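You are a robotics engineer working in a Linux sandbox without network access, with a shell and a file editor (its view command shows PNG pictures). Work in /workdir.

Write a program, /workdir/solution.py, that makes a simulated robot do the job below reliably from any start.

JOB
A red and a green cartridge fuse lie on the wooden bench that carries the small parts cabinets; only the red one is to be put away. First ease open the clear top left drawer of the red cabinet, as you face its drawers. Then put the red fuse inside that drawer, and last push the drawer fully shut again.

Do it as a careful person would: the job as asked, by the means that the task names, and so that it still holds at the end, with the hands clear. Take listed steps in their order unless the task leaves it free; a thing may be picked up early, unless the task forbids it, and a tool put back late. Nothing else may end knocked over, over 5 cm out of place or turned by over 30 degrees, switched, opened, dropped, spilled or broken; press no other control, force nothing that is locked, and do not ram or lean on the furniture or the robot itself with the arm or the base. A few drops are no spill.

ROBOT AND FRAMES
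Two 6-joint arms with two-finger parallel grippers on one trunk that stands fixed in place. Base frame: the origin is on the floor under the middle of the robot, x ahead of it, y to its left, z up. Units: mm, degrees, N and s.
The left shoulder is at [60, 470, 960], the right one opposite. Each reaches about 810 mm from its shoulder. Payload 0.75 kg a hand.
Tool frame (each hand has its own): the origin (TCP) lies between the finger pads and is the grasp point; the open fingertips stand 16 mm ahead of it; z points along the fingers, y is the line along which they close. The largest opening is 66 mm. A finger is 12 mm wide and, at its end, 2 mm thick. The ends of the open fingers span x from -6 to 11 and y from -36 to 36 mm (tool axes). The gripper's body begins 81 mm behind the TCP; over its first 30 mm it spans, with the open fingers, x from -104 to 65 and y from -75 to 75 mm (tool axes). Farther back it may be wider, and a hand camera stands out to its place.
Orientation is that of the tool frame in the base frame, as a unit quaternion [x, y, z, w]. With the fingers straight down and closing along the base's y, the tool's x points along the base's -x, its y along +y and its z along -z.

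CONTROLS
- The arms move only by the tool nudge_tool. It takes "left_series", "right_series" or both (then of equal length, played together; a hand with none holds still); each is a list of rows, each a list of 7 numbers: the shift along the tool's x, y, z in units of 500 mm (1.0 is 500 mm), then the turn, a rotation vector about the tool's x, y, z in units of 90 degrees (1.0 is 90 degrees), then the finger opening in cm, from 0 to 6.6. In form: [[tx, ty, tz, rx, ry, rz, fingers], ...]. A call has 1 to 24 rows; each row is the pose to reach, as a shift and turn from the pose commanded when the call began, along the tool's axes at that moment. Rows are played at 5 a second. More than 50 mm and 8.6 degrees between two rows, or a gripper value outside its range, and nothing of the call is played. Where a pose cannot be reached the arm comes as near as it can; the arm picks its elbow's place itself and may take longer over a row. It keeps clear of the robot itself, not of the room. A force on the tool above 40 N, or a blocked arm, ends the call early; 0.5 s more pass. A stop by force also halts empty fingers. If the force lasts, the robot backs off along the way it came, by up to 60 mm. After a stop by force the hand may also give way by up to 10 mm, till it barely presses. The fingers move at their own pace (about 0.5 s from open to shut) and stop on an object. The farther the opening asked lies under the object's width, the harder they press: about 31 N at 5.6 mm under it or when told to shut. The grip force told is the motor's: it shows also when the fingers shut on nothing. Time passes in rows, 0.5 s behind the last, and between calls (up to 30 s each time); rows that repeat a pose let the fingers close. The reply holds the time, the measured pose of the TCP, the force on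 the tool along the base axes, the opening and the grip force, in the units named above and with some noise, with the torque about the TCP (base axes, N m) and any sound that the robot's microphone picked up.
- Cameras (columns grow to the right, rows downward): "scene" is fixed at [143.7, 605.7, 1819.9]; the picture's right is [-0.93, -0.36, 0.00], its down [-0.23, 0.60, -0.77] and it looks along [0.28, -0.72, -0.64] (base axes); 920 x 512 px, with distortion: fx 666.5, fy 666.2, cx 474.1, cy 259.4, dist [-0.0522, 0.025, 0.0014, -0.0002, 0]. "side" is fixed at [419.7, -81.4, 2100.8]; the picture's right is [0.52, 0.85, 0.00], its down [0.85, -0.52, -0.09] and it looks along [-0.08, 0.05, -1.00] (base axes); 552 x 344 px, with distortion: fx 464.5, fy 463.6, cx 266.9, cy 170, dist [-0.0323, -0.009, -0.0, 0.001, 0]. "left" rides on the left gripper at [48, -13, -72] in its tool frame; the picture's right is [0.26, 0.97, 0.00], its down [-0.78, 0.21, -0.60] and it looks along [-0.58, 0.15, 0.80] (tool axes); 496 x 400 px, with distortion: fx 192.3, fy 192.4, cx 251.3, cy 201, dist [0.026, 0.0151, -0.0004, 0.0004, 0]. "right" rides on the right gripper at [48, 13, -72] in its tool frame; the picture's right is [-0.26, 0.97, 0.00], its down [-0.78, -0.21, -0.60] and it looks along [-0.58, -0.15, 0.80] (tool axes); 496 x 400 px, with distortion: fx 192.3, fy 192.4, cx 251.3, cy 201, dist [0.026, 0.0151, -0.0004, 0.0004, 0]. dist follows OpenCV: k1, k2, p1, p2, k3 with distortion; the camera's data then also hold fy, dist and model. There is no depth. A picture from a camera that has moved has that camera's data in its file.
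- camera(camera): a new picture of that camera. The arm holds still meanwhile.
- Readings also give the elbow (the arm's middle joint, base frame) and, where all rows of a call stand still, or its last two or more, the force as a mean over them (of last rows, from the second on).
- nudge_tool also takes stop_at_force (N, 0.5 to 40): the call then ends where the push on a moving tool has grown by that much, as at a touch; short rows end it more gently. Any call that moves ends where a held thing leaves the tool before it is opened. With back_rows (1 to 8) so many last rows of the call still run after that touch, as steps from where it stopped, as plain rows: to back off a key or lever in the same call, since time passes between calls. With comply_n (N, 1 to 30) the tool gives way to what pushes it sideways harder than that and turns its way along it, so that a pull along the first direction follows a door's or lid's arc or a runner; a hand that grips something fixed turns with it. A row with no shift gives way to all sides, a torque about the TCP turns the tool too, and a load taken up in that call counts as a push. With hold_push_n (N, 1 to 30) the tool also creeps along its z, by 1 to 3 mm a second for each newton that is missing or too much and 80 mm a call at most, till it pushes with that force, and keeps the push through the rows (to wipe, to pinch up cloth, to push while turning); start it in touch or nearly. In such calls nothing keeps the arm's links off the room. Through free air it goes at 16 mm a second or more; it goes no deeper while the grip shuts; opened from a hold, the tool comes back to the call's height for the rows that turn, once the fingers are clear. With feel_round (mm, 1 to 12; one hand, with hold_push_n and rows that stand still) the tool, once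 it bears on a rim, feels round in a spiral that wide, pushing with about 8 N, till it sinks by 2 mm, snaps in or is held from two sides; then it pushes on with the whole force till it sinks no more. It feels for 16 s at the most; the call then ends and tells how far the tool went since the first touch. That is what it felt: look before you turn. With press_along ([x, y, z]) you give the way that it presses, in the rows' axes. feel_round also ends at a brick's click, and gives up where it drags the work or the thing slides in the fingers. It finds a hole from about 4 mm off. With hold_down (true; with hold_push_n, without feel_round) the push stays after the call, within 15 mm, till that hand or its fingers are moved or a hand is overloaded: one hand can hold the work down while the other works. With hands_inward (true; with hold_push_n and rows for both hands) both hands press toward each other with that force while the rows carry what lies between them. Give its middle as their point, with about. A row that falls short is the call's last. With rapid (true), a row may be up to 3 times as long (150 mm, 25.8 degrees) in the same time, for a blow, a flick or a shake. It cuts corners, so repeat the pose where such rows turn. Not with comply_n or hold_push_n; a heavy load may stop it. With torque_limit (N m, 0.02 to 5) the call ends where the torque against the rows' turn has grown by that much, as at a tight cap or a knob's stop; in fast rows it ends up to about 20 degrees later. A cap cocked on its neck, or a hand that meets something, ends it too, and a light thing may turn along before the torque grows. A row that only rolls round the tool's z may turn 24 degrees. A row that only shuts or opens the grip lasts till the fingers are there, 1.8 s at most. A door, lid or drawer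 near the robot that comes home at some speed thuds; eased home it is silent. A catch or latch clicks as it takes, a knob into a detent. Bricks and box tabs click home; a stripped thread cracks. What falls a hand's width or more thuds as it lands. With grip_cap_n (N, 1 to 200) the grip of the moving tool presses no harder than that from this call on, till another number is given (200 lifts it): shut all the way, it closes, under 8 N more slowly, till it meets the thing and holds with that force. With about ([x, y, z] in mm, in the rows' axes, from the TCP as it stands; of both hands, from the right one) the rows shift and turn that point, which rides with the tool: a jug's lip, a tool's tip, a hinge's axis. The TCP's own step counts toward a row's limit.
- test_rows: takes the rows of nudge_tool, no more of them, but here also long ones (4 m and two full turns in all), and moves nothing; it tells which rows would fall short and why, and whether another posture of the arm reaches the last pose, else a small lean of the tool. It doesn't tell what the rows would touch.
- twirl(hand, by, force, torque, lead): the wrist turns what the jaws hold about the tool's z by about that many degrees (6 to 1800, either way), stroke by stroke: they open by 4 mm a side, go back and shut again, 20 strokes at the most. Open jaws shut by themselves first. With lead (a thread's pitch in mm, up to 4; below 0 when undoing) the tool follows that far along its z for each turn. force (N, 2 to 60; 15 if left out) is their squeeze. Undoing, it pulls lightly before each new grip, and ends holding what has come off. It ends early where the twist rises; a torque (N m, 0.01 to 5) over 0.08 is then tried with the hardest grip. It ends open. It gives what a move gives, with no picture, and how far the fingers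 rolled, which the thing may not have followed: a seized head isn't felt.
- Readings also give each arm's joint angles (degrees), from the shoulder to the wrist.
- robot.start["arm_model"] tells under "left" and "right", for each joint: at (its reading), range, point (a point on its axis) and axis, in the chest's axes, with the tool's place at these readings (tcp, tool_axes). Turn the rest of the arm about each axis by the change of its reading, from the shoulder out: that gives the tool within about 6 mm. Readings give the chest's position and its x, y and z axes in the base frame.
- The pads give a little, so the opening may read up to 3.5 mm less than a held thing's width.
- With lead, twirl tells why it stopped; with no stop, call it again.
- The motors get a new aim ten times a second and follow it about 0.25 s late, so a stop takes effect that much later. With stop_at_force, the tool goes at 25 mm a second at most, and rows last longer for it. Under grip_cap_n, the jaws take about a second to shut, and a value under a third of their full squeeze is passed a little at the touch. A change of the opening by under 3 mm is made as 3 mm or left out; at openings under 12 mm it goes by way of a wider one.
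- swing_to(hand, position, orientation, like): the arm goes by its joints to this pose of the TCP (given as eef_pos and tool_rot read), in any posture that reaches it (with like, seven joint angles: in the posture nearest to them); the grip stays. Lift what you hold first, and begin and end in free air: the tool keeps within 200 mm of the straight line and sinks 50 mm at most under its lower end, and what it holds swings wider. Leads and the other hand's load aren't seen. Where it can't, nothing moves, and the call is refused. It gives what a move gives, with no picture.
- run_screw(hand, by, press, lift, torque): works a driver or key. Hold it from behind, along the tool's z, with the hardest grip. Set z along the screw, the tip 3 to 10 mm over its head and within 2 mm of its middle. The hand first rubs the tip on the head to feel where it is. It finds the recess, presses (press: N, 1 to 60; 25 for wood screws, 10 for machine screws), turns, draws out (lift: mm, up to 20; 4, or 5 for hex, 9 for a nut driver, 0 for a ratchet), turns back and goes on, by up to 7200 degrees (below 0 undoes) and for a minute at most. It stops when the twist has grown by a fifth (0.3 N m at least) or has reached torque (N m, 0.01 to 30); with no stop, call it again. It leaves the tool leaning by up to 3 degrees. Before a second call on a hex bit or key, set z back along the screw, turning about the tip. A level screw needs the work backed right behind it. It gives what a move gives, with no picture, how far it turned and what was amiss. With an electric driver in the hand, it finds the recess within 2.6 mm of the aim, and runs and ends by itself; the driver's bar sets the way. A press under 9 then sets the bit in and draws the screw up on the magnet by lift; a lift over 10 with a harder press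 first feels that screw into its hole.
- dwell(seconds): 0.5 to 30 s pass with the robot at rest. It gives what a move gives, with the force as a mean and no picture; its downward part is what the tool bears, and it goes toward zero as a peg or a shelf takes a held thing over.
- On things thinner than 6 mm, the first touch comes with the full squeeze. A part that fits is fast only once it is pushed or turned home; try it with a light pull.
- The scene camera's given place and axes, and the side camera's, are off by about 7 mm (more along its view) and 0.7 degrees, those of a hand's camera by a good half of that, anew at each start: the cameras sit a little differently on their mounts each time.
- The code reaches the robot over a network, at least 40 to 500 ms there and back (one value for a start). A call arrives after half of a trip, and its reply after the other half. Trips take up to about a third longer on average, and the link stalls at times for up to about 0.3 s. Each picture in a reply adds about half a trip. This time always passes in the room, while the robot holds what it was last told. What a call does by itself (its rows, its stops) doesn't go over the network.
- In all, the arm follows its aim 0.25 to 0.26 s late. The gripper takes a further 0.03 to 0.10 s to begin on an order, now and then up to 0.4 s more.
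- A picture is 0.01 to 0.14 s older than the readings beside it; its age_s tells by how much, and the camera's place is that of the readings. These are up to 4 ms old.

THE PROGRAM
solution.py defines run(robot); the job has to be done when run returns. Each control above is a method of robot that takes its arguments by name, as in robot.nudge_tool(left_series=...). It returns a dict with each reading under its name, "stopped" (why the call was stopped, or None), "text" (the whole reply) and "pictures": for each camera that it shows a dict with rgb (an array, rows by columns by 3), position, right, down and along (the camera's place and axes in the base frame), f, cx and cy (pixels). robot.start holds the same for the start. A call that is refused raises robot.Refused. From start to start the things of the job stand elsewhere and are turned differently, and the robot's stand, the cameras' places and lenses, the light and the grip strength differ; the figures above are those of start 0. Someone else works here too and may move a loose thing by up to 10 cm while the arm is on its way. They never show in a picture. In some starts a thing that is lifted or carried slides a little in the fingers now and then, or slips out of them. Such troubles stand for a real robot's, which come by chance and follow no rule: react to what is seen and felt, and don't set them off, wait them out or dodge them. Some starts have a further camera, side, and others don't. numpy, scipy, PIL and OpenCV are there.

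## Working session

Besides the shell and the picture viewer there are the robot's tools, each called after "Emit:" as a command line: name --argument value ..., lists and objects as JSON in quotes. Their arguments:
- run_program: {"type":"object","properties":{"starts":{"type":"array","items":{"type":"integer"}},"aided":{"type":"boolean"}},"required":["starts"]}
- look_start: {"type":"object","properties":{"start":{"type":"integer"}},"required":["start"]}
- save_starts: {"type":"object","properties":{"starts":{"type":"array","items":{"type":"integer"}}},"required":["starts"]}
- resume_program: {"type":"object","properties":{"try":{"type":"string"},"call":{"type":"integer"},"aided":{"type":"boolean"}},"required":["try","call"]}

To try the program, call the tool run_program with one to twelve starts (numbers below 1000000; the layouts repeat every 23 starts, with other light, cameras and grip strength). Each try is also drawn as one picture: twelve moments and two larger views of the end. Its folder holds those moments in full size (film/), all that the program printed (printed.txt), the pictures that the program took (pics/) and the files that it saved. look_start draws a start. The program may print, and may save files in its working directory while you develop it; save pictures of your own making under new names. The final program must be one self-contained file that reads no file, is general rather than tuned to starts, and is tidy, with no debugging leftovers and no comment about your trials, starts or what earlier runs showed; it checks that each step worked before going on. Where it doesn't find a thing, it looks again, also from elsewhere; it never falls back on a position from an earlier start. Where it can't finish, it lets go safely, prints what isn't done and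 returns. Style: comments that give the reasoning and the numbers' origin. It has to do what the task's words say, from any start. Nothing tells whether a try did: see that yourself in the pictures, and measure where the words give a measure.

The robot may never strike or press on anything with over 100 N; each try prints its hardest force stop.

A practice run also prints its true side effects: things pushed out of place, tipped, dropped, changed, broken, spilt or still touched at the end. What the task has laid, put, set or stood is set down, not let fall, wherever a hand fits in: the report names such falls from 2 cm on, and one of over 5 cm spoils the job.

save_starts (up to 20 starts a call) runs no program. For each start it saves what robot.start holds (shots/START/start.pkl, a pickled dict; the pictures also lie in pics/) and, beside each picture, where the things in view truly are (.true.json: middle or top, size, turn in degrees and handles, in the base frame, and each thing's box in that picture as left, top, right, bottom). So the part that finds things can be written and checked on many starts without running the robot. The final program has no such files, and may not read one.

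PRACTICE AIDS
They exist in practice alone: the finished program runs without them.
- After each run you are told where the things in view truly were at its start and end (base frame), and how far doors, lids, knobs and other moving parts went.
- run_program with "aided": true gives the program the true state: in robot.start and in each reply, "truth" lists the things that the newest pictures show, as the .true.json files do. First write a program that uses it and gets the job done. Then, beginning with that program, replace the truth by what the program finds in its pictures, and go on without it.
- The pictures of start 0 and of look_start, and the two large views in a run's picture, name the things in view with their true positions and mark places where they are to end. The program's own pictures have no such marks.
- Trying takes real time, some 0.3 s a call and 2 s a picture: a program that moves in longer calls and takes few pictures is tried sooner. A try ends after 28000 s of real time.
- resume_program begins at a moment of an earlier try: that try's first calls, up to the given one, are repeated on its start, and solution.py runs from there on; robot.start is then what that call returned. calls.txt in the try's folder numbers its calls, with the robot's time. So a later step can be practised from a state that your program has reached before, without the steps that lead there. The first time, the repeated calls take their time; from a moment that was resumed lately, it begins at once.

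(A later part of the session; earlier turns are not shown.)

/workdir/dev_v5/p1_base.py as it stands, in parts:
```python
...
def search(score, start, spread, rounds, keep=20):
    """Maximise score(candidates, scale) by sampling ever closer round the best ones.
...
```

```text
truly, at the end (base frame, mm): top left connector cabinet drawer middle [613.0, -105.0, 1108.0], slid to -0.0 (shut 0.0, open 125.0); cartridge fuse middle [639.0, -128.0, 1101.0], turned -2.0 degrees; top right connector cabinet drawer middle [613.0, -396.0, 1108.0], slid to 0.0 (shut 0.0, open 125.0); top left terminal cabinet drawer middle [613.0, 345.0, 1108.0], slid to 0.0 (shut 0.0, open 125.0); second right connector cabinet drawer middle [613.0, -396.0, 1035.0], slid to 0.0 (shut 0.0, open 125.0); second left terminal cabinet drawer middle [613.0, 345.0, 1035.0], slid to 0.0 (shut 0.0, open 125.0); top third connector cabinet drawer middle [613.0, -299.0, 1108.0], slid to 0.0 (shut 0.0, open 125.0); third right connector cabinet drawer middle [613.0, -396.0, 962.0], slid to 0.0 (shut 0.0, open 125.0); second third connector cabinet drawer middle [613.0, -299.0, 1035.0], slid to 0.0 (shut 0.0, open 125.0); top second terminal cabinet drawer middle [613.0, 249.0, 1108.0], slid to 0.0 (shut 0.0, open 125.0); third left terminal cabinet drawer middle [613.0, 345.0, 962.0], slid to 0.0 (shut 0.0, open 125.0); second second terminal cabinet drawer middle [613.0, 249.0, 1035.0], slid to 0.0 (shut 0.0, open 125.0); third third connector cabinet drawer middle [613.0, -299.0, 962.0], slid to 0.0 (shut 0.0, open 125.0); top second connector cabinet drawer middle [613.0, -202.0, 1108.0], slid to 0.0 (shut 0.0, open 125.0); bottom right connector cabinet drawer middle [613.0, -396.0, 889.0], slid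 to 0.0 (shut 0.0, open 125.0); third second terminal cabinet drawer middle [613.0, 249.0, 962.0], slid to 0.0 (shut 0.0, open 125.0)
truly, parts that move: top left connector cabinet drawer slides from 0 (shut) to 125 (open) mm: 0 at the start, 0 to 122.2 on the way, -0 at the end; top right connector cabinet drawer slides from 0 (shut) to 125 (open) mm: 0 at the start, 0 to 0 on the way, 0 at the end; top left terminal cabinet drawer slides from 0 (shut) to 125 (open) mm: 0 at the start, 0 to 0 on the way, 0 at the end; second right connector cabinet drawer slides from 0 (shut) to 125 (open) mm: 0 at the start, 0 to 0 on the way, 0 at the end; second left terminal cabinet drawer slides from 0 (shut) to 125 (open) mm: 0 at the start, 0 to 0 on the way, 0 at the end; top third connector cabinet drawer slides from 0 (shut) to 125 (open) mm: 0 at the start, 0 to 0 on the way, 0 at the end; third right connector cabinet drawer slides from 0 (shut) to 125 (open) mm: 0 at the start, 0 to 0 on the way, 0 at the end; second third connector cabinet drawer slides from 0 (shut) to 125 (open) mm: 0 at the start, 0 to 0 on the way, 0 at the end

start 3030: the program ran to its end; ended at 150 s after 62 calls; force stops 0; side effects: none; picture: runs/027_start3030/film.png
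truly, at the start (base frame, mm): top left connector cabinet drawer middle [663.0, -55.0, 1108.0], slid to 0.0 (shut 0.0, open 125.0); cartridge fuse middle [464.0, -110.0, 870.0], turned -15.0 degrees; wire nut middle [651.0, -363.0, 1103.0], turned 2.0 degrees; top left terminal cabinet drawer middle [663.0, 395.0, 1108.0], slid to 0.0 (shut 0.0, open 125.0); wire nut middle [653.0, -328.0, 1103.0], turned 3.0 degrees; wire nut middle [647.0, -363.0, 1030.0], turned -4.0 degrees; top right connector cabinet drawer middle [663.0, -346.0, 1108.0], slid to 0.0 (shut 0.0, open 125.0); second left terminal cabinet drawer middle [663.0, 395.0, 1035.0], slid to 0.0 (shut 0.0, open 125.0); wire nut middle [645.0, 316.0, 1030.0], turned 5.0 degrees; second right connector cabinet drawer middle [663.0, -346.0, 1035.0], slid to 0.0 (shut 0.0, open 125.0); top second terminal cabinet drawer middle [663.0, 298.0, 1108.0], slid to 0.0 (shut 0.0, open 125.0); wire nut middle [660.0, -329.0, 1030.0], turned -5.0 degrees; third left terminal cabinet drawer middle [663.0, 395.0, 962.0], slid to 0.0 (shut 0.0, open 125.0); second second terminal cabinet drawer middle [663.0, 298.0, 1035.0], slid to 0.0 (shut 0.0, open 125.0); top third connector cabinet drawer middle [663.0, -249.0, 1108.0], slid to 0.0 (shut 0.0, open 125.0); third right connector cabinet drawer middle [663.0, -346.0, 962.0], slid to 0.0 (shut 0.0, open 125.0)
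truly, at the end (base frame, mm): top left connector cabinet drawer middle [663.0, -55.0, 1108.0], slid to -0.0 (shut 0.0, open 125.0); cartridge fuse middle [659.0, -41.0, 1101.0], turned 1.0 degrees; top left terminal cabinet drawer middle [663.0, 395.0, 1108.0], slid to 0.0 (shut 0.0, open 125.0); top right connector cabinet drawer middle [663.0, -346.0, 1108.0], slid to 0.0 (shut 0.0, open 125.0); second left terminal cabinet drawer middle [663.0, 395.0, 1035.0], slid to 0.0 (shut 0.0, open 125.0); wire nut middle [645.0, 316.0, 1030.0], turned 5.0 degrees; second right connector cabinet drawer middle [663.0, -346.0, 1035.0], slid to 0.0 (shut 0.0, open 125.0); top second terminal cabinet drawer middle [663.0, 298.0, 1108.0], slid to 0.0 (shut 0.0, open 125.0); third left terminal cabinet drawer middle [663.0, 395.0, 962.0], slid to 0.0 (shut 0.0, open 125.0); second second terminal cabinet drawer middle [663.0, 298.0, 1035.0], slid to 0.0 (shut 0.0, open 125.0); top third connector cabinet drawer middle [663.0, -249.0, 1108.0], slid to 0.0 (shut 0.0, open 125.0); third right connector cabinet drawer middle [663.0, -346.0, 962.0], slid to 0.0 (shut 0.0, open 125.0); second third connector cabinet drawer middle [663.0, -249.0, 1035.0], slid to 0.0 (shut 0.0, open 125.0); wire nut middle [662.0, 316.0, 957.0], turned 4.0 degrees; third second terminal cabinet drawer middle [663.0, 298.0, 962.0], slid to 0.0 (shut 0.0, open 125.0)
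truly, parts that move: top left connector cabinet drawer slides from 0 (shut) to 125 (open) mm: 0 at the start, 0 to 121.8 on the way, -0 at the end; top left terminal cabinet drawer slides from 0 (shut) to 125 (open) mm: 0 at the start, 0 to 0 on the way, 0 at the end; top right connector cabinet drawer slides from 0 (shut) to 125 (open) mm: 0 at the start, 0 to 0 on the way, 0 at the end; second left terminal cabinet drawer slides from 0 (shut) to 125 (open) mm: 0 at the start, 0 to 0 on the way, 0 at the end; second right connector cabinet drawer slides from 0 (shut) to 125 (open) mm: 0 at the start, 0 to 0 on the way, 0 at the end; top second terminal cabinet drawer slides from 0 (shut) to 125 (open) mm: 0 at the start, 0 to 0 on the way, 0 at the end; third left terminal cabinet drawer slides from 0 (shut) to 125 (open) mm: 0 at the start, 0 to 0 on the way, 0 at the end; second second terminal cabinet drawer slides from 0 (shut) to 125 (open) mm: 0 at the start, 0 to 0 on the way, 0 at the end

start 3031: the program ran to its end; ended at 184 s after 64 calls; force stops 0; side effects: none; picture: runs/027_start3031/film.png
truly, at the start (base frame, mm): top left connector cabinet drawer middle [613.0, -55.0, 1108.0], slid to 0.0 (shut 0.0, open 125.0); cartridge fuse middle [404.0, 28.0, 870.0], turned 154.0 degrees; wire nut middle [601.0, -363.0, 1103.0], turned 2.0 degrees; top left terminal cabinet drawer middle [613.0, 395.0, 1108.0], slid to 0.0 (shut 0.0, open 125.0); wire nut middle [603.0, -328.0, 1103.0], turned 3.0 degrees; top right connector cabinet drawer middle [613.0, -346.0, 1108.0], slid to 0.0 (shut 0.0, open 125.0); wire nut middle [597.0, -363.0, 1030.0], turned -4.0 degrees; second left terminal cabinet drawer middle [613.0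, 395.0, 1035.0], slid to 0.0 (shut 0.0, open 125.0); second right connector cabinet drawer middle [613.0, -346.0, 1035.0], slid to 0.0 (shut 0.0, open 125.0); top second terminal cabinet drawer middle [613.0, 298.0, 1108.0], slid to 0.0 (shut 0.0, open 125.0); wire nut middle [610.0, -329.0, 1030.0], turned -5.0 degrees; third left terminal cabinet drawer middle [613.0, 395.0, 962.0], slid to 0.0 (shut 0.0, open 125.0); second second terminal cabinet drawer middle [613.0, 298.0, 1035.0], slid to 0.0 (shut 0.0, open 125.0); top third connector cabinet drawer middle [613.0, -249.0, 1108.0], slid to 0.0 (shut 0.0, open 125.0); third right connector cabinet drawer middle [613.0, -346.0, 962.0], slid to 0.0 (shut 0.0, open 125.0); second third connector cabinet drawer middle [613.0, -249.0, 1035.0], slid to 0.0 (shut 0.0, open 125.0)
truly, at the end (base frame, mm): top left connector cabinet drawer middle [613.0, -55.0, 1108.0], slid to -0.0 (shut 0.0, open 125.0); cartridge fuse middle [601.0, -49.0, 1101.0], turned -171.0 degrees; top left terminal cabinet drawer middle [613.0, 395.0, 1108.0], slid to 0.0 (shut 0.0, open 125.0); top right connector cabinet drawer middle [613.0, -346.0, 1108.0], slid to 0.0 (shut 0.0, open 125.0); second left terminal cabinet drawer middle [613.0, 395.0, 1035.0], slid to 0.0 (shut 0.0, open 125.0); second right connector cabinet drawer middle [613.0, -346.0, 1035.0], slid to 0.0 (shut 0.0, open 125.0); top second terminal cabinet drawer middle [613.0, 298.0, 1108.0], slid to 0.0 (shut 0.0, open 125.0); third left terminal cabinet drawer middle [613.0, 395.0, 962.0], slid to 0.0 (shut 0.0, open 125.0); second second terminal cabinet drawer middle [613.0, 298.0, 1035.0], slid to 0.0 (shut 0.0, open 125.0); top third connector cabinet drawer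 middle [613.0, -249.0, 1108.0], slid to 0.0 (shut 0.0, open 125.0); third right connector cabinet drawer middle [613.0, -346.0, 962.0], slid to 0.0 (shut 0.0, open 125.0); second third connector cabinet drawer middle [613.0, -249.0, 1035.0], slid to 0.0 (shut 0.0, open 125.0); third second terminal cabinet drawer middle [613.0, 298.0, 962.0], slid to 0.0 (shut 0.0, open 125.0); top third terminal cabinet drawer middle [613.0, 201.0, 1108.0], slid to 0.0 (shut 0.0, open 125.0); bottom left terminal cabinet drawer middle [613.0, 395.0, 889.0], slid to 0.0 (shut 0.0, open 125.0); third third connector cabinet drawer middle [613.0, -249.0, 962.0], slid to 0.0 (shut 0.0, open 125.0)
truly, parts that move: top left connector cabinet drawer slides from 0 (shut) to 125 (open) mm: 0 at the start, 0 to 119.8 on the way, -0 at the end; top left terminal cabinet drawer slides from 0 (shut) to 125 (open) mm: 0 at the start, 0 to 0 on the way, 0 at the end; top right connector cabinet drawer slides from 0 (shut) to 125 (open) mm: 0 at the start, 0 to 0 on the way, 0 at the end; second left terminal cabinet drawer slides from 0 (shut) to 125 (open) mm: 0 at the start, 0 to 0 on the way, 0 at the end; second right connector cabinet drawer slides from 0 (shut) to 125 (open) mm: 0 at the start, 0 to 0 on the way, 0 at the end; top second terminal cabinet drawer slides from 0 (shut) to 125 (open) mm: 0 at the start, 0 to 0 on the way, 0 at the end; third left terminal cabinet drawer slides from 0 (shut) to 125 (open) mm: 0 at the start, 0 to 0 on the way, 0 at the end; second second terminal cabinet drawer slides from 0 (shut) to 125 (open) mm: 0 at the start, 0 to 0 on the way, 0 at the end

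start 3032: the program ran to its end; ended at 293 s after 104 calls; force stops 1, the hardest at 40 N; side effects: none; picture: runs/027_start3032/film.png
truly, at the start (base frame, mm): top left connector cabinet drawer middle [663.0, -55.0, 1108.0], slid to 0.0 (shut 0.0, open 125.0); cartridge fuse middle [418.0, 192.0, 870.0], turned 93.0 degrees; cartridge fuse middle [490.0, 365.0, 870.0], turned -180.0 degrees; wire nut middle [651.0, -363.0, 1103.0], turned 2.0 degrees; top left terminal cabinet drawer middle [663.0, 395.0, 1108.0], slid to 0.0 (shut 0.0, open 125.0); wire nut middle [653.0, -328.0, 1103.0], turned 3.0 degrees; wire nut middle [647.0, -363.0, 1030.0], turned -4.0 degrees; top right connector cabinet drawer middle [663.0, -346.0, 1108.0], slid to 0.0 (shut 0.0, open 125.0); second left terminal cabinet drawer middle [663.0, 395.0, 1035.0], slid to 0.0 (shut 0.0, open 125.0); second right connector cabinet drawer middle [663.0, -346.0, 1035.0], slid to 0.0 (shut 0.0, open 125.0); top second terminal cabinet drawer middle [663.0, 298.0, 1108.0], slid to 0.0 (shut 0.0, open 125.0); wire nut middle [660.0, -329.0, 1030.0], turned -5.0 degrees; third left terminal cabinet drawer middle [663.0, 395.0, 962.0], slid to 0.0 (shut 0.0, open 125.0); second second terminal cabinet drawer middle [663.0, 298.0, 1035.0], slid to 0.0 (shut 0.0, open 125.0); top third connector cabinet drawer middle [663.0, -249.0, 1108.0], slid to 0.0 (shut 0.0, open 125.0); third right connector cabinet drawer middle [663.0, -346.0, 962.0], slid to 0.0 (shut 0.0, open 125.0)
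truly, at the end (base frame, mm): top left connector cabinet drawer middle [663.0, -55.0, 1108.0], slid to -0.0 (shut 0.0, open 125.0); cartridge fuse middle [648.0, -49.0, 1101.0], turned 0.0 degrees; cartridge fuse middle [490.0, 365.0, 870.0], turned -180.0 degrees; top left terminal cabinet drawer middle [663.0, 395.0, 1108.0], slid to 0.0 (shut 0.0, open 125.0); top right connector cabinet drawer middle [663.0, -346.0, 1108.0], slid to 0.0 (shut 0.0, open 125.0); second left terminal cabinet drawer middle [663.0, 395.0, 1035.0], slid to 0.0 (shut 0.0, open 125.0); second right connector cabinet drawer middle [663.0, -346.0, 1035.0], slid to 0.0 (shut 0.0, open 125.0); top second terminal cabinet drawer middle [663.0, 298.0, 1108.0], slid to 0.0 (shut 0.0, open 125.0); third left terminal cabinet drawer middle [663.0, 395.0, 962.0], slid to 0.0 (shut 0.0, open 125.0); second second terminal cabinet drawer middle [663.0, 298.0, 1035.0], slid to 0.0 (shut 0.0, open 125.0); top third connector cabinet drawer middle [663.0, -249.0, 1108.0], slid to 0.0 (shut 0.0, open 125.0); third right connector cabinet drawer middle [663.0, -346.0, 962.0], slid to 0.0 (shut 0.0, open 125.0); second third connector cabinet drawer middle [663.0, -249.0, 1035.0], slid to 0.0 (shut 0.0, open 125.0); third second terminal cabinet drawer middle [663.0, 298.0, 962.0], slid to 0.0 (shut 0.0, open 125.0)
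truly, parts that move: top left connector cabinet drawer slides from 0 (shut) to 125 (open) mm: 0 at the start, 0 to 124.8 on the way, -0 at the end; top left terminal cabinet drawer slides from 0 (shut) to 125 (open) mm: 0 at the start, 0 to 0 on the way, 0 at the end; top right connector cabinet drawer slides from 0 (shut) to 125 (open) mm: 0 at the start, 0 to 0 on the way, 0 at the end; second left terminal cabinet drawer slides from 0 (shut) to 125 (open) mm: 0 at the start, 0 to 0 on the way, 0 at the end; second right connector cabinet drawer slides from 0 (shut) to 125 (open) mm: 0 at the start, 0 to 0 on the way, 0 at the end; top second terminal cabinet drawer slides from 0 (shut) to 125 (open) mm: 0 at the start, 0 to 0 on the way, 0 at the end; third left terminal cabinet drawer slides from 0 (shut) to 125 (open) mm: 0 at the start, 0 to 0 on the way, 0 at the end; second second terminal cabinet drawer slides from 0 (shut) to 125 (open) mm: 0 at the start, 0 to 0 on the way, 0 at the end

start 3033: the program ran to its end; ended at 160 s after 68 calls; force stops 0; side effects: none; picture: runs/027_start3033/film.png
truly, at the start (base frame, mm): top left connector cabinet drawer middle [563.0, -5.0, 1108.0], slid to 0.0 (shut 0.0, open 125.0); cartridge fuse middle [384.0, -27.0, 870.0], turned -1.0 degrees; top left terminal cabinet drawer middle [563.0, 445.0, 1108.0], slid to 0.0 (shut 0.0, open 125.0); second left terminal cabinet drawer middle [563.0, 445.0, 1035.0], slid to 0.0 (shut 0.0, open 125.0); top second terminal cabinet drawer middle [563.0, 348.0, 1108.0], slid to 0.0 (shut 0.0, open 125.0); wire nut middle [545.0, 366.0, 1030.0], turned 5.0 degrees; second second terminal cabinet drawer middle [563.0, 348.0, 1035.0], slid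 to 0.0 (shut 0.0, open 125.0); top right connector cabinet drawer middle [563.0, -296.0, 1108.0], slid to 0.0 (shut 0.0, open 125.0); third left terminal cabinet drawer middle [563.0, 445.0, 962.0], slid to 0.0 (shut 0.0, open 125.0); second right connector cabinet drawer middle [563.0, -296.0, 1035.0], slid to 0.0 (shut 0.0, open 125.0); top third terminal cabinet drawer middle [563.0, 251.0, 1108.0], slid to 0.0 (shut 0.0, open 125.0); third second terminal cabinet drawer middle [563.0, 348.0, 962.0], slid to 0.0 (shut 0.0, open 125.0); second third terminal cabinet drawer middle [563.0, 251.0, 1035.0], slid to 0.0 (shut 0.0, open 125.0); third right connector cabinet drawer middle [563.0, -296.0, 962.0], slid to 0.0 (shut 0.0, open 125.0); bottom left terminal cabinet drawer middle [563.0, 445.0, 889.0], slid to 0.0 (shut 0.0, open 125.0); top third connector cabinet drawer middle [563.0, -199.0, 1108.0], slid to 0.0 (shut 0.0, open 125.0)
truly, at the end (base frame, mm): top left connector cabinet drawer middle [563.0, -5.0, 1108.0], slid to -0.0 (shut 0.0, open 125.0); cartridge fuse middle [591.0, -18.0, 1101.0], turned -7.0 degrees; top left connector cabinet drawer inside top [565.0, -5.0, 1091.0], turned -90.0 degrees; top left terminal cabinet drawer middle [563.0, 445.0, 1108.0], slid to 0.0 (shut 0.0, open 125.0); second left terminal cabinet drawer middle [563.0, 445.0, 1035.0], slid to 0.0 (shut 0.0, open 125.0); top second terminal cabinet drawer middle [563.0, 348.0, 1108.0], slid to 0.0 (shut 0.0, open 125.0); second second terminal cabinet drawer middle [563.0, 348.0, 1035.0], slid to 0.0 (shut 0.0, open 125.0); top right connector cabinet drawer middle [563.0, -296.0, 1108.0], slid to 0.0 (shut 0.0, open 125.0); third left terminal cabinet drawer middle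 [563.0, 445.0, 962.0], slid to 0.0 (shut 0.0, open 125.0); second right connector cabinet drawer middle [563.0, -296.0, 1035.0], slid to 0.0 (shut 0.0, open 125.0); top third terminal cabinet drawer middle [563.0, 251.0, 1108.0], slid to 0.0 (shut 0.0, open 125.0); third second terminal cabinet drawer middle [563.0, 348.0, 962.0], slid to 0.0 (shut 0.0, open 125.0); second third terminal cabinet drawer middle [563.0, 251.0, 1035.0], slid to 0.0 (shut 0.0, open 125.0); third right connector cabinet drawer middle [563.0, -296.0, 962.0], slid to 0.0 (shut 0.0, open 125.0); bottom left terminal cabinet drawer middle [563.0, 445.0, 889.0], slid to 0.0 (shut 0.0, open 125.0); top third connector cabinet drawer middle [563.0, -199.0, 1108.0], slid to 0.0 (shut 0.0, open 125.0)
truly, parts that move: top left connector cabinet drawer slides from 0 (shut) to 125 (open) mm: 0 at the start, 0 to 122.4 on the way, -0 at the end; top left terminal cabinet drawer slides from 0 (shut) to 125 (open) mm: 0 at the start, 0 to 0 on the way, 0 at the end; second left terminal cabinet drawer slides from 0 (shut) to 125 (open) mm: 0 at the start, 0 to 0 on the way, 0 at the end; top second terminal cabinet drawer slides from 0 (shut) to 125 (open) mm: 0 at the start, 0 to 0 on the way, 0 at the end; second second terminal cabinet drawer slides from 0 (shut) to 125 (open) mm: 0 at the start, 0 to 0 on the way, 0 at the end; top right connector cabinet drawer slides from 0 (shut) to 125 (open) mm: 0 at the start, 0 to 0 on the way, 0 at the end; third left terminal cabinet drawer slides from 0 (shut) to 125 (open) mm: 0 at the start, 0 to 0 on the way, 0 at the end; second right connector cabinet drawer slides from 0 (shut) to 125 (open) mm: 0 at the start, 0 to 0 on the way, 0 at the end

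start 3034: the program ran to its end; ended at 190 s after 65 calls; force stops 0; side effects: none; picture: runs/027_start3034/film.png
truly, at the start (base frame, mm): top left connector cabinet drawer middle [613.0, -55.0, 1108.0], slid to 0.0 (shut 0.0, open 125.0); cartridge fuse middle [404.0, -160.0, 870.0], turned -130.0 degrees; wire nut middle [601.0, -363.0, 1103.0], turned 2.0 degrees; top left terminal cabinet drawer middle [613.0, 395.0, 1108.0], slid to 0.0 (shut 0.0, open 125.0); wire nut middle [603.0, -328.0, 1103.0], turned 3.0 degrees; top right connector cabinet drawer middle [613.0, -346.0, 1108.0], slid to 0.0 (shut 0.0, open 125.0); wire nut middle [597.0, -363.0, 1030.0], turned -4.0 degrees; second left terminal cabinet drawer middle [613.0, 395.0, 1035.0], slid to 0.0 (shut 0.0, open 125.0); second right connector cabinet drawer middle [613.0, -346.0, 1035.0], slid to 0.0 (shut 0.0, open 125.0); top second terminal cabinet drawer middle [613.0, 298.0, 1108.0], slid to 0.0 (shut 0.0, open 125.0); wire nut middle [610.0, -329.0, 1030.0], turned -5.0 degrees; third left terminal cabinet drawer middle [613.0, 395.0, 962.0], slid to 0.0 (shut 0.0, open 125.0); second second terminal cabinet drawer middle [613.0, 298.0, 1035.0], slid to 0.0 (shut 0.0, open 125.0); top third connector cabinet drawer middle [613.0, -249.0, 1108.0], slid to 0.0 (shut 0.0, open 125.0); third right connector cabinet drawer middle [613.0, -346.0, 962.0], slid to 0.0 (shut 0.0, open 125.0); second third connector cabinet drawer middle [613.0, -249.0, 1035.0], slid to 0.0 (shut 0.0, open 125.0)
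truly, at the end (base frame, mm): top left connector cabinet drawer middle [613.0, -55.0, 1108.0], slid to -0.0 (shut 0.0, open 125.0); cartridge fuse middle [599.0, -44.0, 1101.0], turned 169.0 degrees; top left terminal cabinet drawer middle [613.0, 395.0, 1108.0], slid to 0.0 (shut 0.0, open 125.0); top right connector cabinet drawer middle [613.0, -346.0, 1108.0], slid to 0.0 (shut 0.0, open 125.0); second left terminal cabinet drawer middle [613.0, 395.0, 1035.0], slid to 0.0 (shut 0.0, open 125.0); second right connector cabinet drawer middle [613.0, -346.0, 1035.0], slid to 0.0 (shut 0.0, open 125.0); top second terminal cabinet drawer middle [613.0, 298.0, 1108.0], slid to 0.0 (shut 0.0, open 125.0); third left terminal cabinet drawer middle [613.0, 395.0, 962.0], slid to 0.0 (shut 0.0, open 125.0); second second terminal cabinet drawer middle [613.0, 298.0, 1035.0], slid to 0.0 (shut 0.0, open 125.0); top third connector cabinet drawer middle [613.0, -249.0, 1108.0], slid to 0.0 (shut 0.0, open 125.0); third right connector cabinet drawer middle [613.0, -346.0, 962.0], slid to 0.0 (shut 0.0, open 125.0); second third connector cabinet drawer middle [613.0, -249.0, 1035.0], slid to 0.0 (shut 0.0, open 125.0); third second terminal cabinet drawer middle [613.0, 298.0, 962.0], slid to 0.0 (shut 0.0, open 125.0); top third terminal cabinet drawer middle [613.0, 201.0, 1108.0], slid to 0.0 (shut 0.0, open 125.0); bottom left terminal cabinet drawer middle [613.0, 395.0, 889.0], slid to 0.0 (shut 0.0, open 125.0); second third terminal cabinet drawer middle [613.0, 201.0, 1035.0], slid to 0.0 (shut 0.0, open 125.0)
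truly, parts that move: top left connector cabinet drawer slides from 0 (shut) to 125 (open) mm: 0 at the start, 0 to 122.5 on the way, -0 at the end; top left terminal cabinet drawer slides from 0 (shut) to 125 (open) mm: 0 at the start, 0 to 0 on the way, 0 at the end; top right connector cabinet drawer slides from 0 (shut) to 125 (open) mm: 0 at the start, 0 to 0 on the way, 0 at the end; second left terminal cabinet drawer slides from 0 (shut) to 125 (open) mm: 0 at the start, 0 to 0 on the way, 0 at the end; second right connector cabinet drawer slides from 0 (shut) to 125 (open) mm: 0 at the start, 0 to 0 on the way, 0 at the end; top second terminal cabinet drawer slides from 0 (shut) to 125 (open) mm: 0 at the start, 0 to 0 on the way, 0 at the end; third left terminal cabinet drawer slides from 0 (shut) to 125 (open) mm: 0 at the start, 0 to 0 on the way, 0 at the end; second second terminal cabinet drawer slides from 0 (shut) to 125 (open) mm: 0 at the start, 0 to 0 on the way, 0 at the end

start 3035: the program ran to its end; ended at 265 s after 95 calls; force stops 0; side effects: none; picture: runs/027_start3035/film.png
truly, at the start (base frame, mm): top left connector cabinet drawer middle [613.0, -55.0, 1108.0], slid to 0.0 (shut 0.0, open 125.0); cartridge fuse middle [496.0, 50.0, 870.0], turned 56.0 degrees; wire nut middle [601.0, -363.0, 1103.0], turned 2.0 degrees; top left terminal cabinet drawer middle [613.0, 395.0, 1108.0], slid to 0.0 (shut 0.0, open 125.0); wire nut middle [603.0, -328.0, 1103.0], turned 3.0 degrees; top right connector cabinet drawer middle [613.0, -346.0, 1108.0], slid to 0.0 (shut 0.0, open 125.0); wire nut middle [597.0, -363.0, 1030.0], turned -4.0 degrees; second left terminal cabinet drawer middle [613.0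, 395.0, 1035.0], slid to 0.0 (shut 0.0, open 125.0); second right connector cabinet drawer middle [613.0, -346.0, 1035.0], slid to 0.0 (shut 0.0, open 125.0); top second terminal cabinet drawer middle [613.0, 298.0, 1108.0], slid to 0.0 (shut 0.0, open 125.0); wire nut middle [610.0, -329.0, 1030.0], turned -5.0 degrees; third left terminal cabinet drawer middle [613.0, 395.0, 962.0], slid to 0.0 (shut 0.0, open 125.0); second second terminal cabinet drawer middle [613.0, 298.0, 1035.0], slid to 0.0 (shut 0.0, open 125.0); top third connector cabinet drawer middle [613.0, -249.0, 1108.0], slid to 0.0 (shut 0.0, open 125.0); third right connector cabinet drawer middle [613.0, -346.0, 962.0], slid to 0.0 (shut 0.0, open 125.0); second third connector cabinet drawer middle [613.0, -249.0, 1035.0], slid to 0.0 (shut 0.0, open 125.0)
truly, at the end (base frame, mm): top left connector cabinet drawer middle [613.0, -55.0, 1108.0], slid to -0.0 (shut 0.0, open 125.0); cartridge fuse middle [607.0, -50.0, 1101.0], turned 9.0 degrees; top left terminal cabinet drawer middle [613.0, 395.0, 1108.0], slid to 0.0 (shut 0.0, open 125.0); top right connector cabinet drawer middle [613.0, -346.0, 1108.0], slid to 0.0 (shut 0.0, open 125.0); second left terminal cabinet drawer middle [613.0, 395.0, 1035.0], slid to 0.0 (shut 0.0, open 125.0); second right connector cabinet drawer middle [613.0, -346.0, 1035.0], slid to 0.0 (shut 0.0, open 125.0); top second terminal cabinet drawer middle [613.0, 298.0, 1108.0], slid to 0.0 (shut 0.0, open 125.0); third left terminal cabinet drawer middle [613.0, 395.0, 962.0], slid to 0.0 (shut 0.0, open 125.0); second second terminal cabinet drawer middle [613.0, 298.0, 1035.0], slid to 0.0 (shut 0.0, open 125.0); top third connector cabinet drawer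 middle [613.0, -249.0, 1108.0], slid to 0.0 (shut 0.0, open 125.0); third right connector cabinet drawer middle [613.0, -346.0, 962.0], slid to 0.0 (shut 0.0, open 125.0); second third connector cabinet drawer middle [613.0, -249.0, 1035.0], slid to 0.0 (shut 0.0, open 125.0); third second terminal cabinet drawer middle [613.0, 298.0, 962.0], slid to 0.0 (shut 0.0, open 125.0); top third terminal cabinet drawer middle [613.0, 201.0, 1108.0], slid to 0.0 (shut 0.0, open 125.0); bottom left terminal cabinet drawer middle [613.0, 395.0, 889.0], slid to 0.0 (shut 0.0, open 125.0); cartridge fuse middle [440.0, 187.0, 870.0], turned -180.0 degrees
truly, parts that move: top left connector cabinet drawer slides from 0 (shut) to 125 (open) mm: 0 at the start, 0 to 120.1 on the way, -0 at the end; top left terminal cabinet drawer slides from 0 (shut) to 125 (open) mm: 0 at the start, 0 to 0 on the way, 0 at the end; top right connector cabinet drawer slides from 0 (shut) to 125 (open) mm: 0 at the start, 0 to 0 on the way, 0 at the end; second left terminal cabinet drawer slides from 0 (shut) to 125 (open) mm: 0 at the start, 0 to 0 on the way, 0 at the end; second right connector cabinet drawer slides from 0 (shut) to 125 (open) mm: 0 at the start, 0 to 0 on the way, 0 at the end; top second terminal cabinet drawer slides from 0 (shut) to 125 (open) mm: 0 at the start, 0 to 0 on the way, 0 at the end; third left terminal cabinet drawer slides from 0 (shut) to 125 (open) mm: 0 at the start, 0 to 0 on the way, 0 at the end; second second terminal cabinet drawer slides from 0 (shut) to 125 (open) mm: 0 at the start, 0 to 0 on the way, 0 at the end
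```

```bash
cd /workdir/runs; cat 027_*/printed.txt | wc -c; ls 027_start3033/film 027_start3033/pics | head -80 | tr '\n' ' '; echo; cat 027_start3033/pics/$(ls 027_start3033/pics | grep json | tail -1); sed -n 1,70p 027_start3033/calls.txt | tr '\n' ';'
```

```text
0
027_start3033/film: 00_0s.png 01_11s.png 02_25s.png 03_37s.png 04_45s.png 05_61s.png 06_82s.png 07_98s.png 08_110s.png 09_127s.png 10_143s.png 11_160s.png  027_start3033/pics: 000_left.json 000_left.png 000_right.json 000_right.png 000_scene.json 000_scene.png 000_side.json 000_side.png 004_right.json 004_right.png 010_left.json 010_left.png 011_left.json 011_left.png 015_left.json 015_left.png 017_left.json 017_left.png 027_side.json 027_side.png 028_scene.json 028_scene.png 032_left.json 032_left.png 036_left.json 036_left.png 046_left.json 046_left.png 052_left.json 052_left.png 056_left.json 056_left.png 066_left.json 066_left.png 070_left.json 070_left.png 073_left.json 073_left.png 077_left.json 077_left.png 085_left.json 085_left.png 
{"position": [403.4, 50.5, 1109.2], "right": [0.0571, 0.2978, 0.953], "down": [-0.5785, -0.768, 0.2747], "along": [0.8137, -0.5669, 0.1284], "f": 192.3, "cx": 251.3, "cy": 201.0, "fy": 192.4, "dist": [0.026, 0.0151, -0.0004, 0.0004, 0], "model": "radial", "age_s": 0.027}1 0.9 s swing_to;2 5.2 s nudge_tool;3 5.3 s camera;4 11.0 s nudge_tool;5 11.9 s swing_to;6 16.2 s nudge_tool;7 16.4 s camera;8 16.7 s camera;9 20.9 s nudge_tool;10 24.8 s nudge_tool;11 25.0 s camera;12 27.6 s nudge_tool;13 27.8 s camera;14 30.7 s nudge_tool;15 32.2 s nudge_tool;16 37.5 s nudge_tool;17 40.2 s nudge_tool;18 41.6 s nudge_tool;19 44.5 s nudge_tool;20 44.7 s camera;21 45.0 s camera;22 49.8 s nudge_tool;23 54.1 s nudge_tool;24 54.3 s camera;25 58.2 s nudge_tool;26 61.3 s nudge_tool;27 61.5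 s camera;28 64.0 s nudge_tool;29 66.7 s nudge_tool;30 68.6 s nudge_tool;31 70.5 s nudge_tool;32 72.4 s nudge_tool;33 73.9 s nudge_tool;34 76.8 s nudge_tool;35 76.9 s camera;36 82.5 s nudge_tool;37 86.7 s nudge_tool;38 91.0 s nudge_tool;39 91.2 s camera;40 93.8 s nudge_tool;41 97.7 s nudge_tool;42 97.8 s camera;43 100.6 s nudge_tool;44 103.1 s nudge_tool;45 105.0 s nudge_tool;46 106.5 s nudge_tool;47 110.2 s nudge_tool;48 113.4 s nudge_tool;49 114.9 s nudge_tool;50 115.1 s camera;51 120.0 s nudge_tool;52 124.5 s nudge_tool;53 124.7 s camera;54 127.2 s nudge_tool;55 127.4 s camera;56 130.9 s nudge_tool;57 134.2 s nudge_tool;58 134.4 s camera;59 136.9 s nudge_tool;60 138.8 s nudge_tool;61 140.7 s nudge_tool;62 142.6 s nudge_tool;63 144.5 s nudge_tool;64 146.5 s nudge_tool;65 146.6 s camera;66 149.8 s nudge_tool;67 155.3 s nudge_tool;68 160.4 s nudge_tool;
```

View /workdir/runs/027_start3032/film.png

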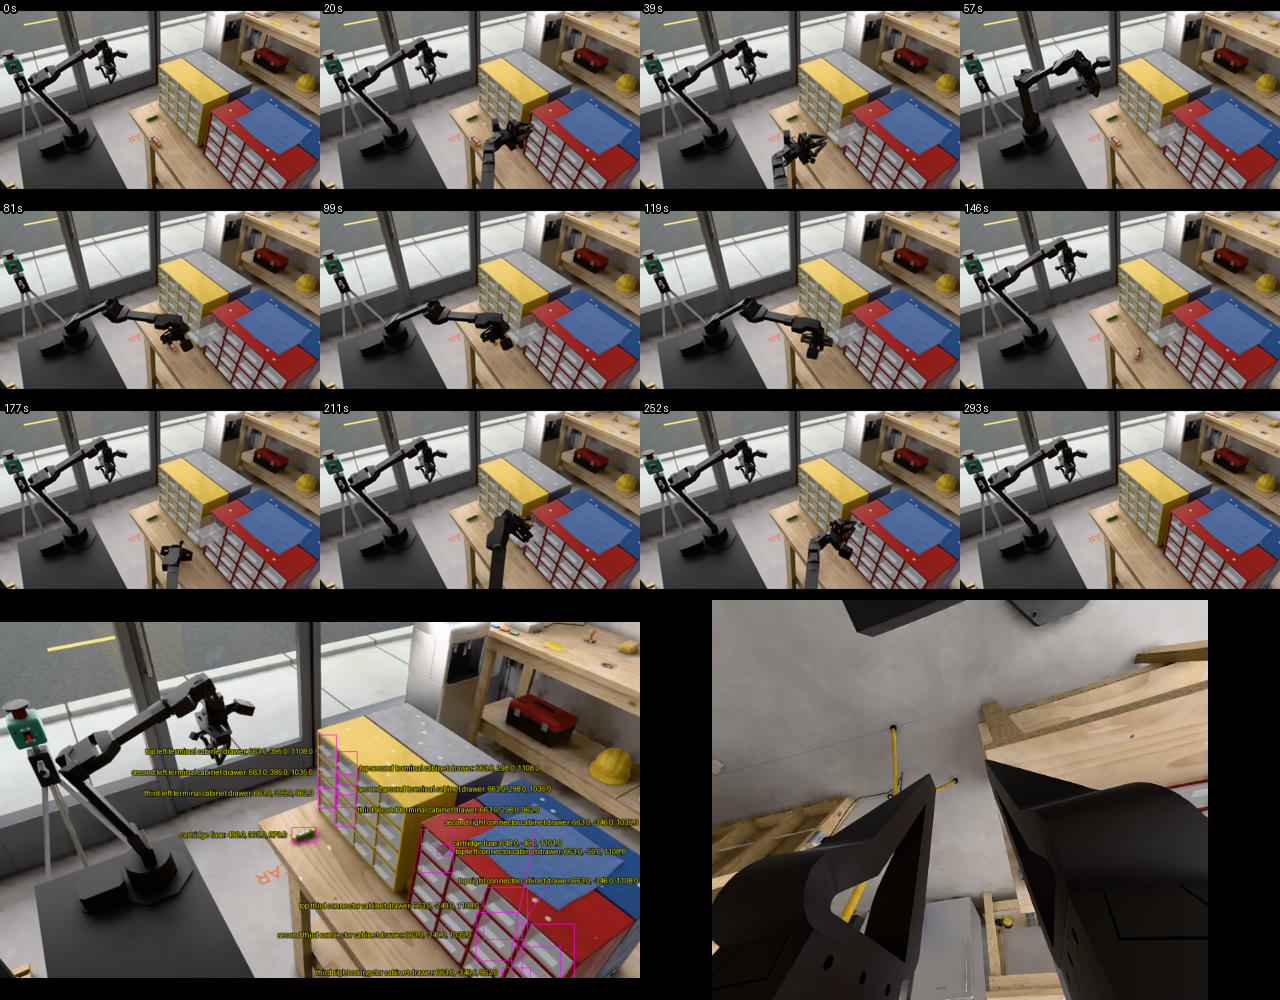

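```bash
cd /workdir/runs; python - <<'E'
import glob,json,re
from PIL import Image,ImageDraw
import numpy as np
tiles=[]
for d in sorted(glob.glob('027_*')):
    P=sorted(p for p in glob.glob(d+'/pics/*.png') if re.search('left|right',p) and '/000_' not in p)
    im=Image.open(P[-5]).convert('RGB').resize((248,200)); ImageDraw.Draw(im).text((3,3),d[-4:],fill='cyan')
    e=Image.open(sorted(glob.glob(d+'/film/*.png'))[-1]).convert('RGB').resize((360,200))
    t=Image.new('RGB',(608,200)); t.paste(im,(0,0)); t.paste(e,(248,0)); tiles.append(t)
    C=[(float(l.split()[1]),l.split()[3]) for l in open(d+'/calls.txt')]
    dur=np.diff([0]+[c[0] for c in C]); n=[x for x,c in zip(dur,C) if c[1]=='nudge_tool']
    print(d,len(C),'swing',[i+1 for i,c in enumerate(C) if c[1]=='swing_to'],'grips',[i+1 for i,(x,c) in enumerate(zip(dur,C)) if c[1]=='nudge_tool' and x<min(n)+0.25])
S=Image.new('RGB',(608*3,800))
for i,t in enumerate(tiles): S.paste(t,(608*(i%3),200*(i//3)))
S.save('/tmp/ends.png')
P=sorted(p for p in glob.glob('027_start3027/pics/*.png') if re.search('left|right',p) and '/000_' not in p)[5:]
S=Image.new('RGB',(248*6,200*((len(P)+5)//6)))
for i,p in enumerate(P):
    im=Image.open(p).convert('RGB').resize((248,200)); ImageDraw.Draw(im).text((3,3),p.split('/')[-1],fill='cyan'); S.paste(im,(248*(i%6),200*(i//6)))
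S.save('/tmp/s3027.png')
E
```

```text
027_start3024 101 swing [1, 20] grips [11, 33, 64]
027_start3025 60 swing [1] grips [10, 39, 41]
027_start3026 102 swing [1, 21] grips [11, 14, 34, 48, 63, 77, 79]
027_start3027 122 swing [1, 5] grips [15, 18, 32, 60, 75, 86, 100, 102]
027_start3028 68 swing [1] grips [11, 14, 30, 44, 46]
027_start3029 66 swing [1] grips [11, 14, 29, 43]
027_start3030 62 swing [1] grips [11, 14, 28, 39, 41]
027_start3031 64 swing [1] grips [11, 14, 26, 39, 42]
027_start3032 104 swing [1, 18, 98] grips [10, 35, 76, 97]
027_start3033 68 swing [1, 5] grips [15, 18, 33, 46, 49]
027_start3034 65 swing [1] grips [11, 14, 29, 43, 45]
027_start3035 95 swing [1] grips [11, 14, 27, 39, 57]
```

View /tmp/ends.png

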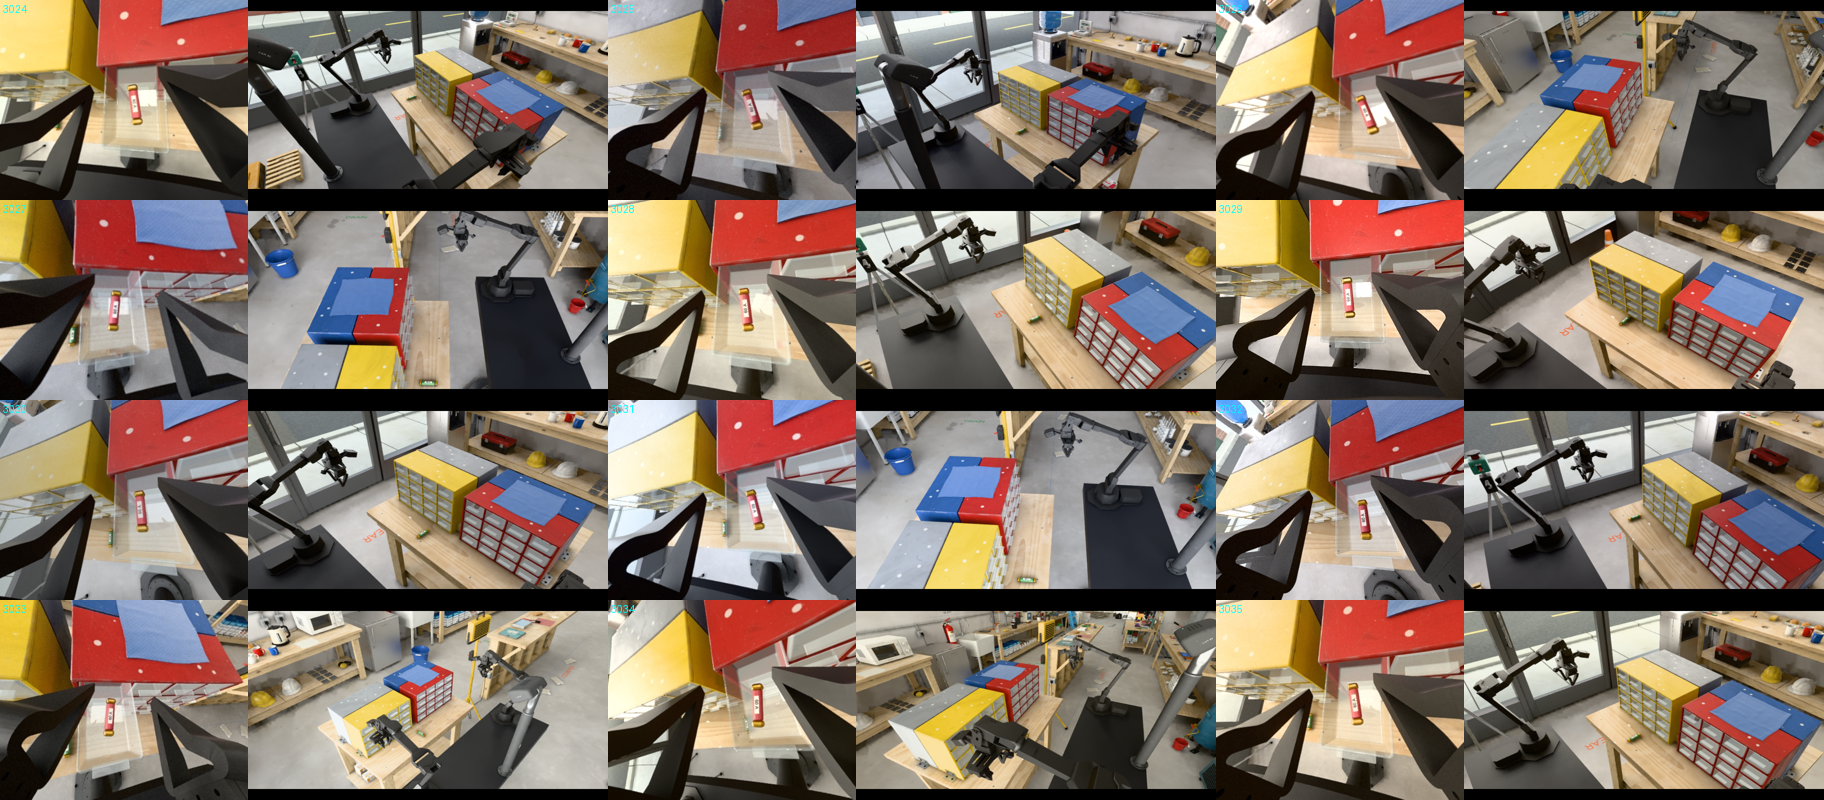

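View /tmp/s3027.png

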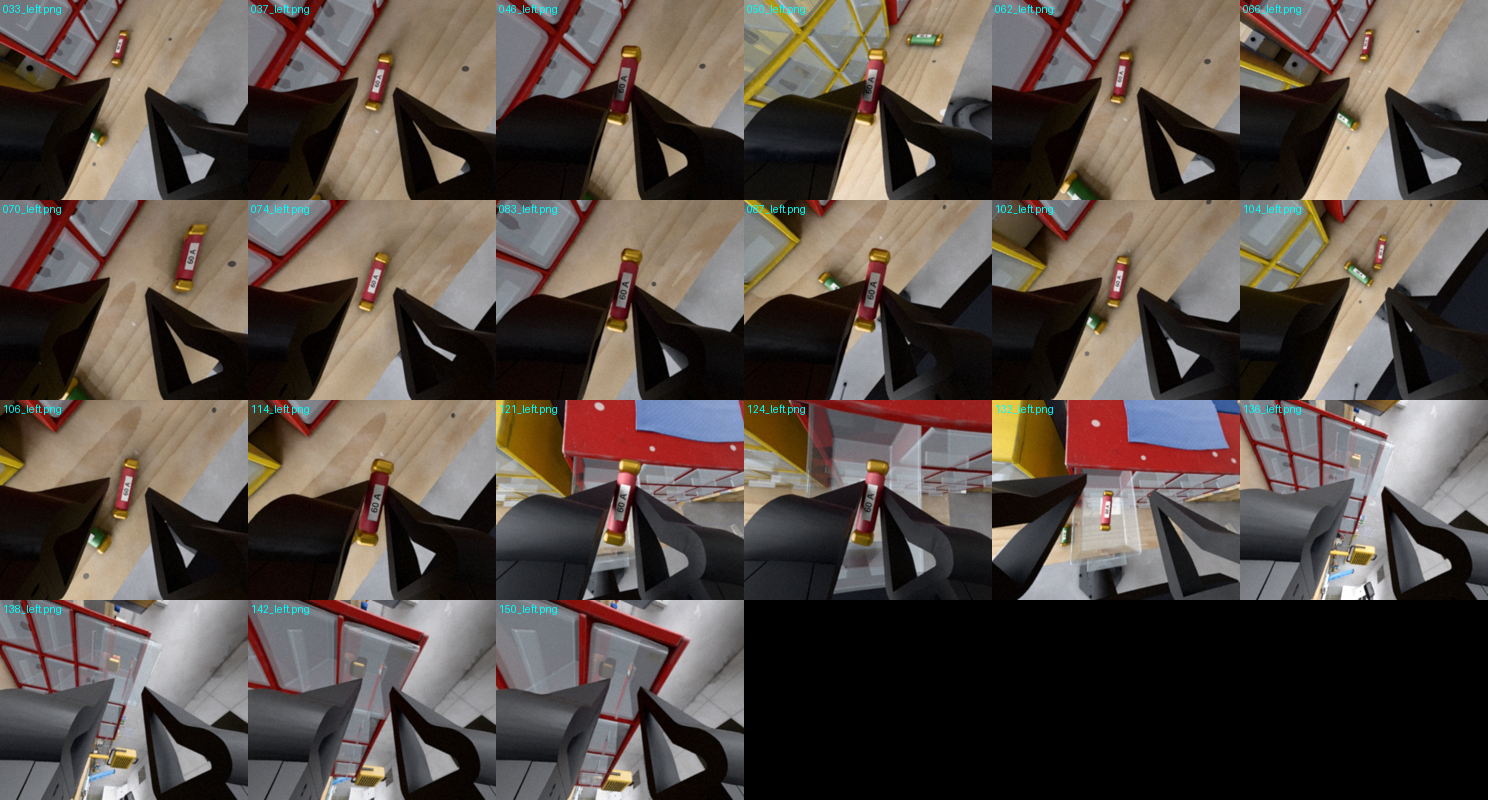

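```bash
cd /workdir && md5sum solution.py final_v2.py && python3 -m py_compile solution.py && echo compiled && wc -l solution.py && echo "--- file/truth access:" && grep -nE "open\(|imwrite|imread|pickle|truth|\.save\(|np\.load" solution.py; echo "--- prints:"; grep -n "print(" solution.py; echo "--- mentions of trials:"; grep -niE "trial|earlier run|start [0-9]|debug" solution.py; echo "--- head:"; sed -n 1,40p solution.py
```

```text
0ecd413f3d6979c394198aea209da23d  solution.py
0ecd413f3d6979c394198aea209da23d  final_v2.py
compiled
1563 solution.py
--- file/truth access:
--- prints:
1225:                print("The %s arm is not parked: %s." % (arm.name, why))
1409:                print("The fuse was let go in the drawer, but could not be seen there.")
1562:        print("Stopped: %s. Not done: %s." % (why, ", ".join(job.left_to_do)))
--- mentions of trials:
--- head:
"""Put the red cartridge fuse into the top left drawer of the red cabinet.

The arms are soft and their readings are off by millimetres and degrees, while the
fingers fit into the drawer with only a few millimetres to spare. So all work is
planned in the bench frame, which is fixed to the red cabinet, and a hand finds
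its true pose in that frame by fitting the grid of drawers in its own picture.

The steps: find the cabinet, pinch the drawer's tab and pull, pick up the fuse (and
lay it down anew where it lies badly for the drawer), set it into the drawer, see
that it lies there, and push the drawer shut.

Bench frame: the origin is in the cabinet's front face, behind the drawer's pull tab;
x points into the cabinet, y to the left, z up. Lengths are in mm, angles in radians.
"""
import cv2
import numpy as np
from scipy.ndimage import map_coordinates
from scipy.optimize import least_squares
from scipy.spatial.transform import Rotation

DEG = np.pi / 180
RNG = np.random.default_rng(0)

# The furniture, measured in pictures that were rectified on the grid of drawers.
PITCH_Y, PITCH_Z = 97.0, 73.0           # from one drawer to the next
CELL_Y, CELL_TOP, CELL_BOTTOM = 45.0, 28.0, -37.0   # a drawer's opening in the frame
CABINET_LOW = np.array([0.0, -344.0, -263.0])       # the red cabinet's corners
CABINET_HIGH = np.array([158.0, 53.0, 37.0])
YELLOW_Y = 450.0                        # the yellow twin is bolted down this far left
BENCH_Z, BENCH_FRONT, BENCH_RIGHT, BENCH_LEFT = -263.0, -190.0, -395.0, 557.0
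BENCH_HEIGHT = 860.0                    # of its top over the floor
DRAWER_FRONT = -3.0                     # a shut drawer stands proud of the frame
TAB_DEPTH, TAB_HALF = 17.0, 29.0        # its pull tab, a level plate 2.6 thick
DRAWER_HALF, DRAWER_WALL = 44.0, 2.5
DRAWER_FLOOR, DRAWER_RIM, DRAWER_TRAVEL = -32.0, 27.0, 125.0
FUSE_HALF, FUSE_RADIUS = 38.0, 10.0     # over the brass caps
BODY_HALF, BODY_RADIUS = 26.7, 8.5      # the coloured part between them

# The hand (tool frame), measured in side views. Each row is a section of a finger:
# z, least x, greatest x, and its thickness outward from half the opening.
```

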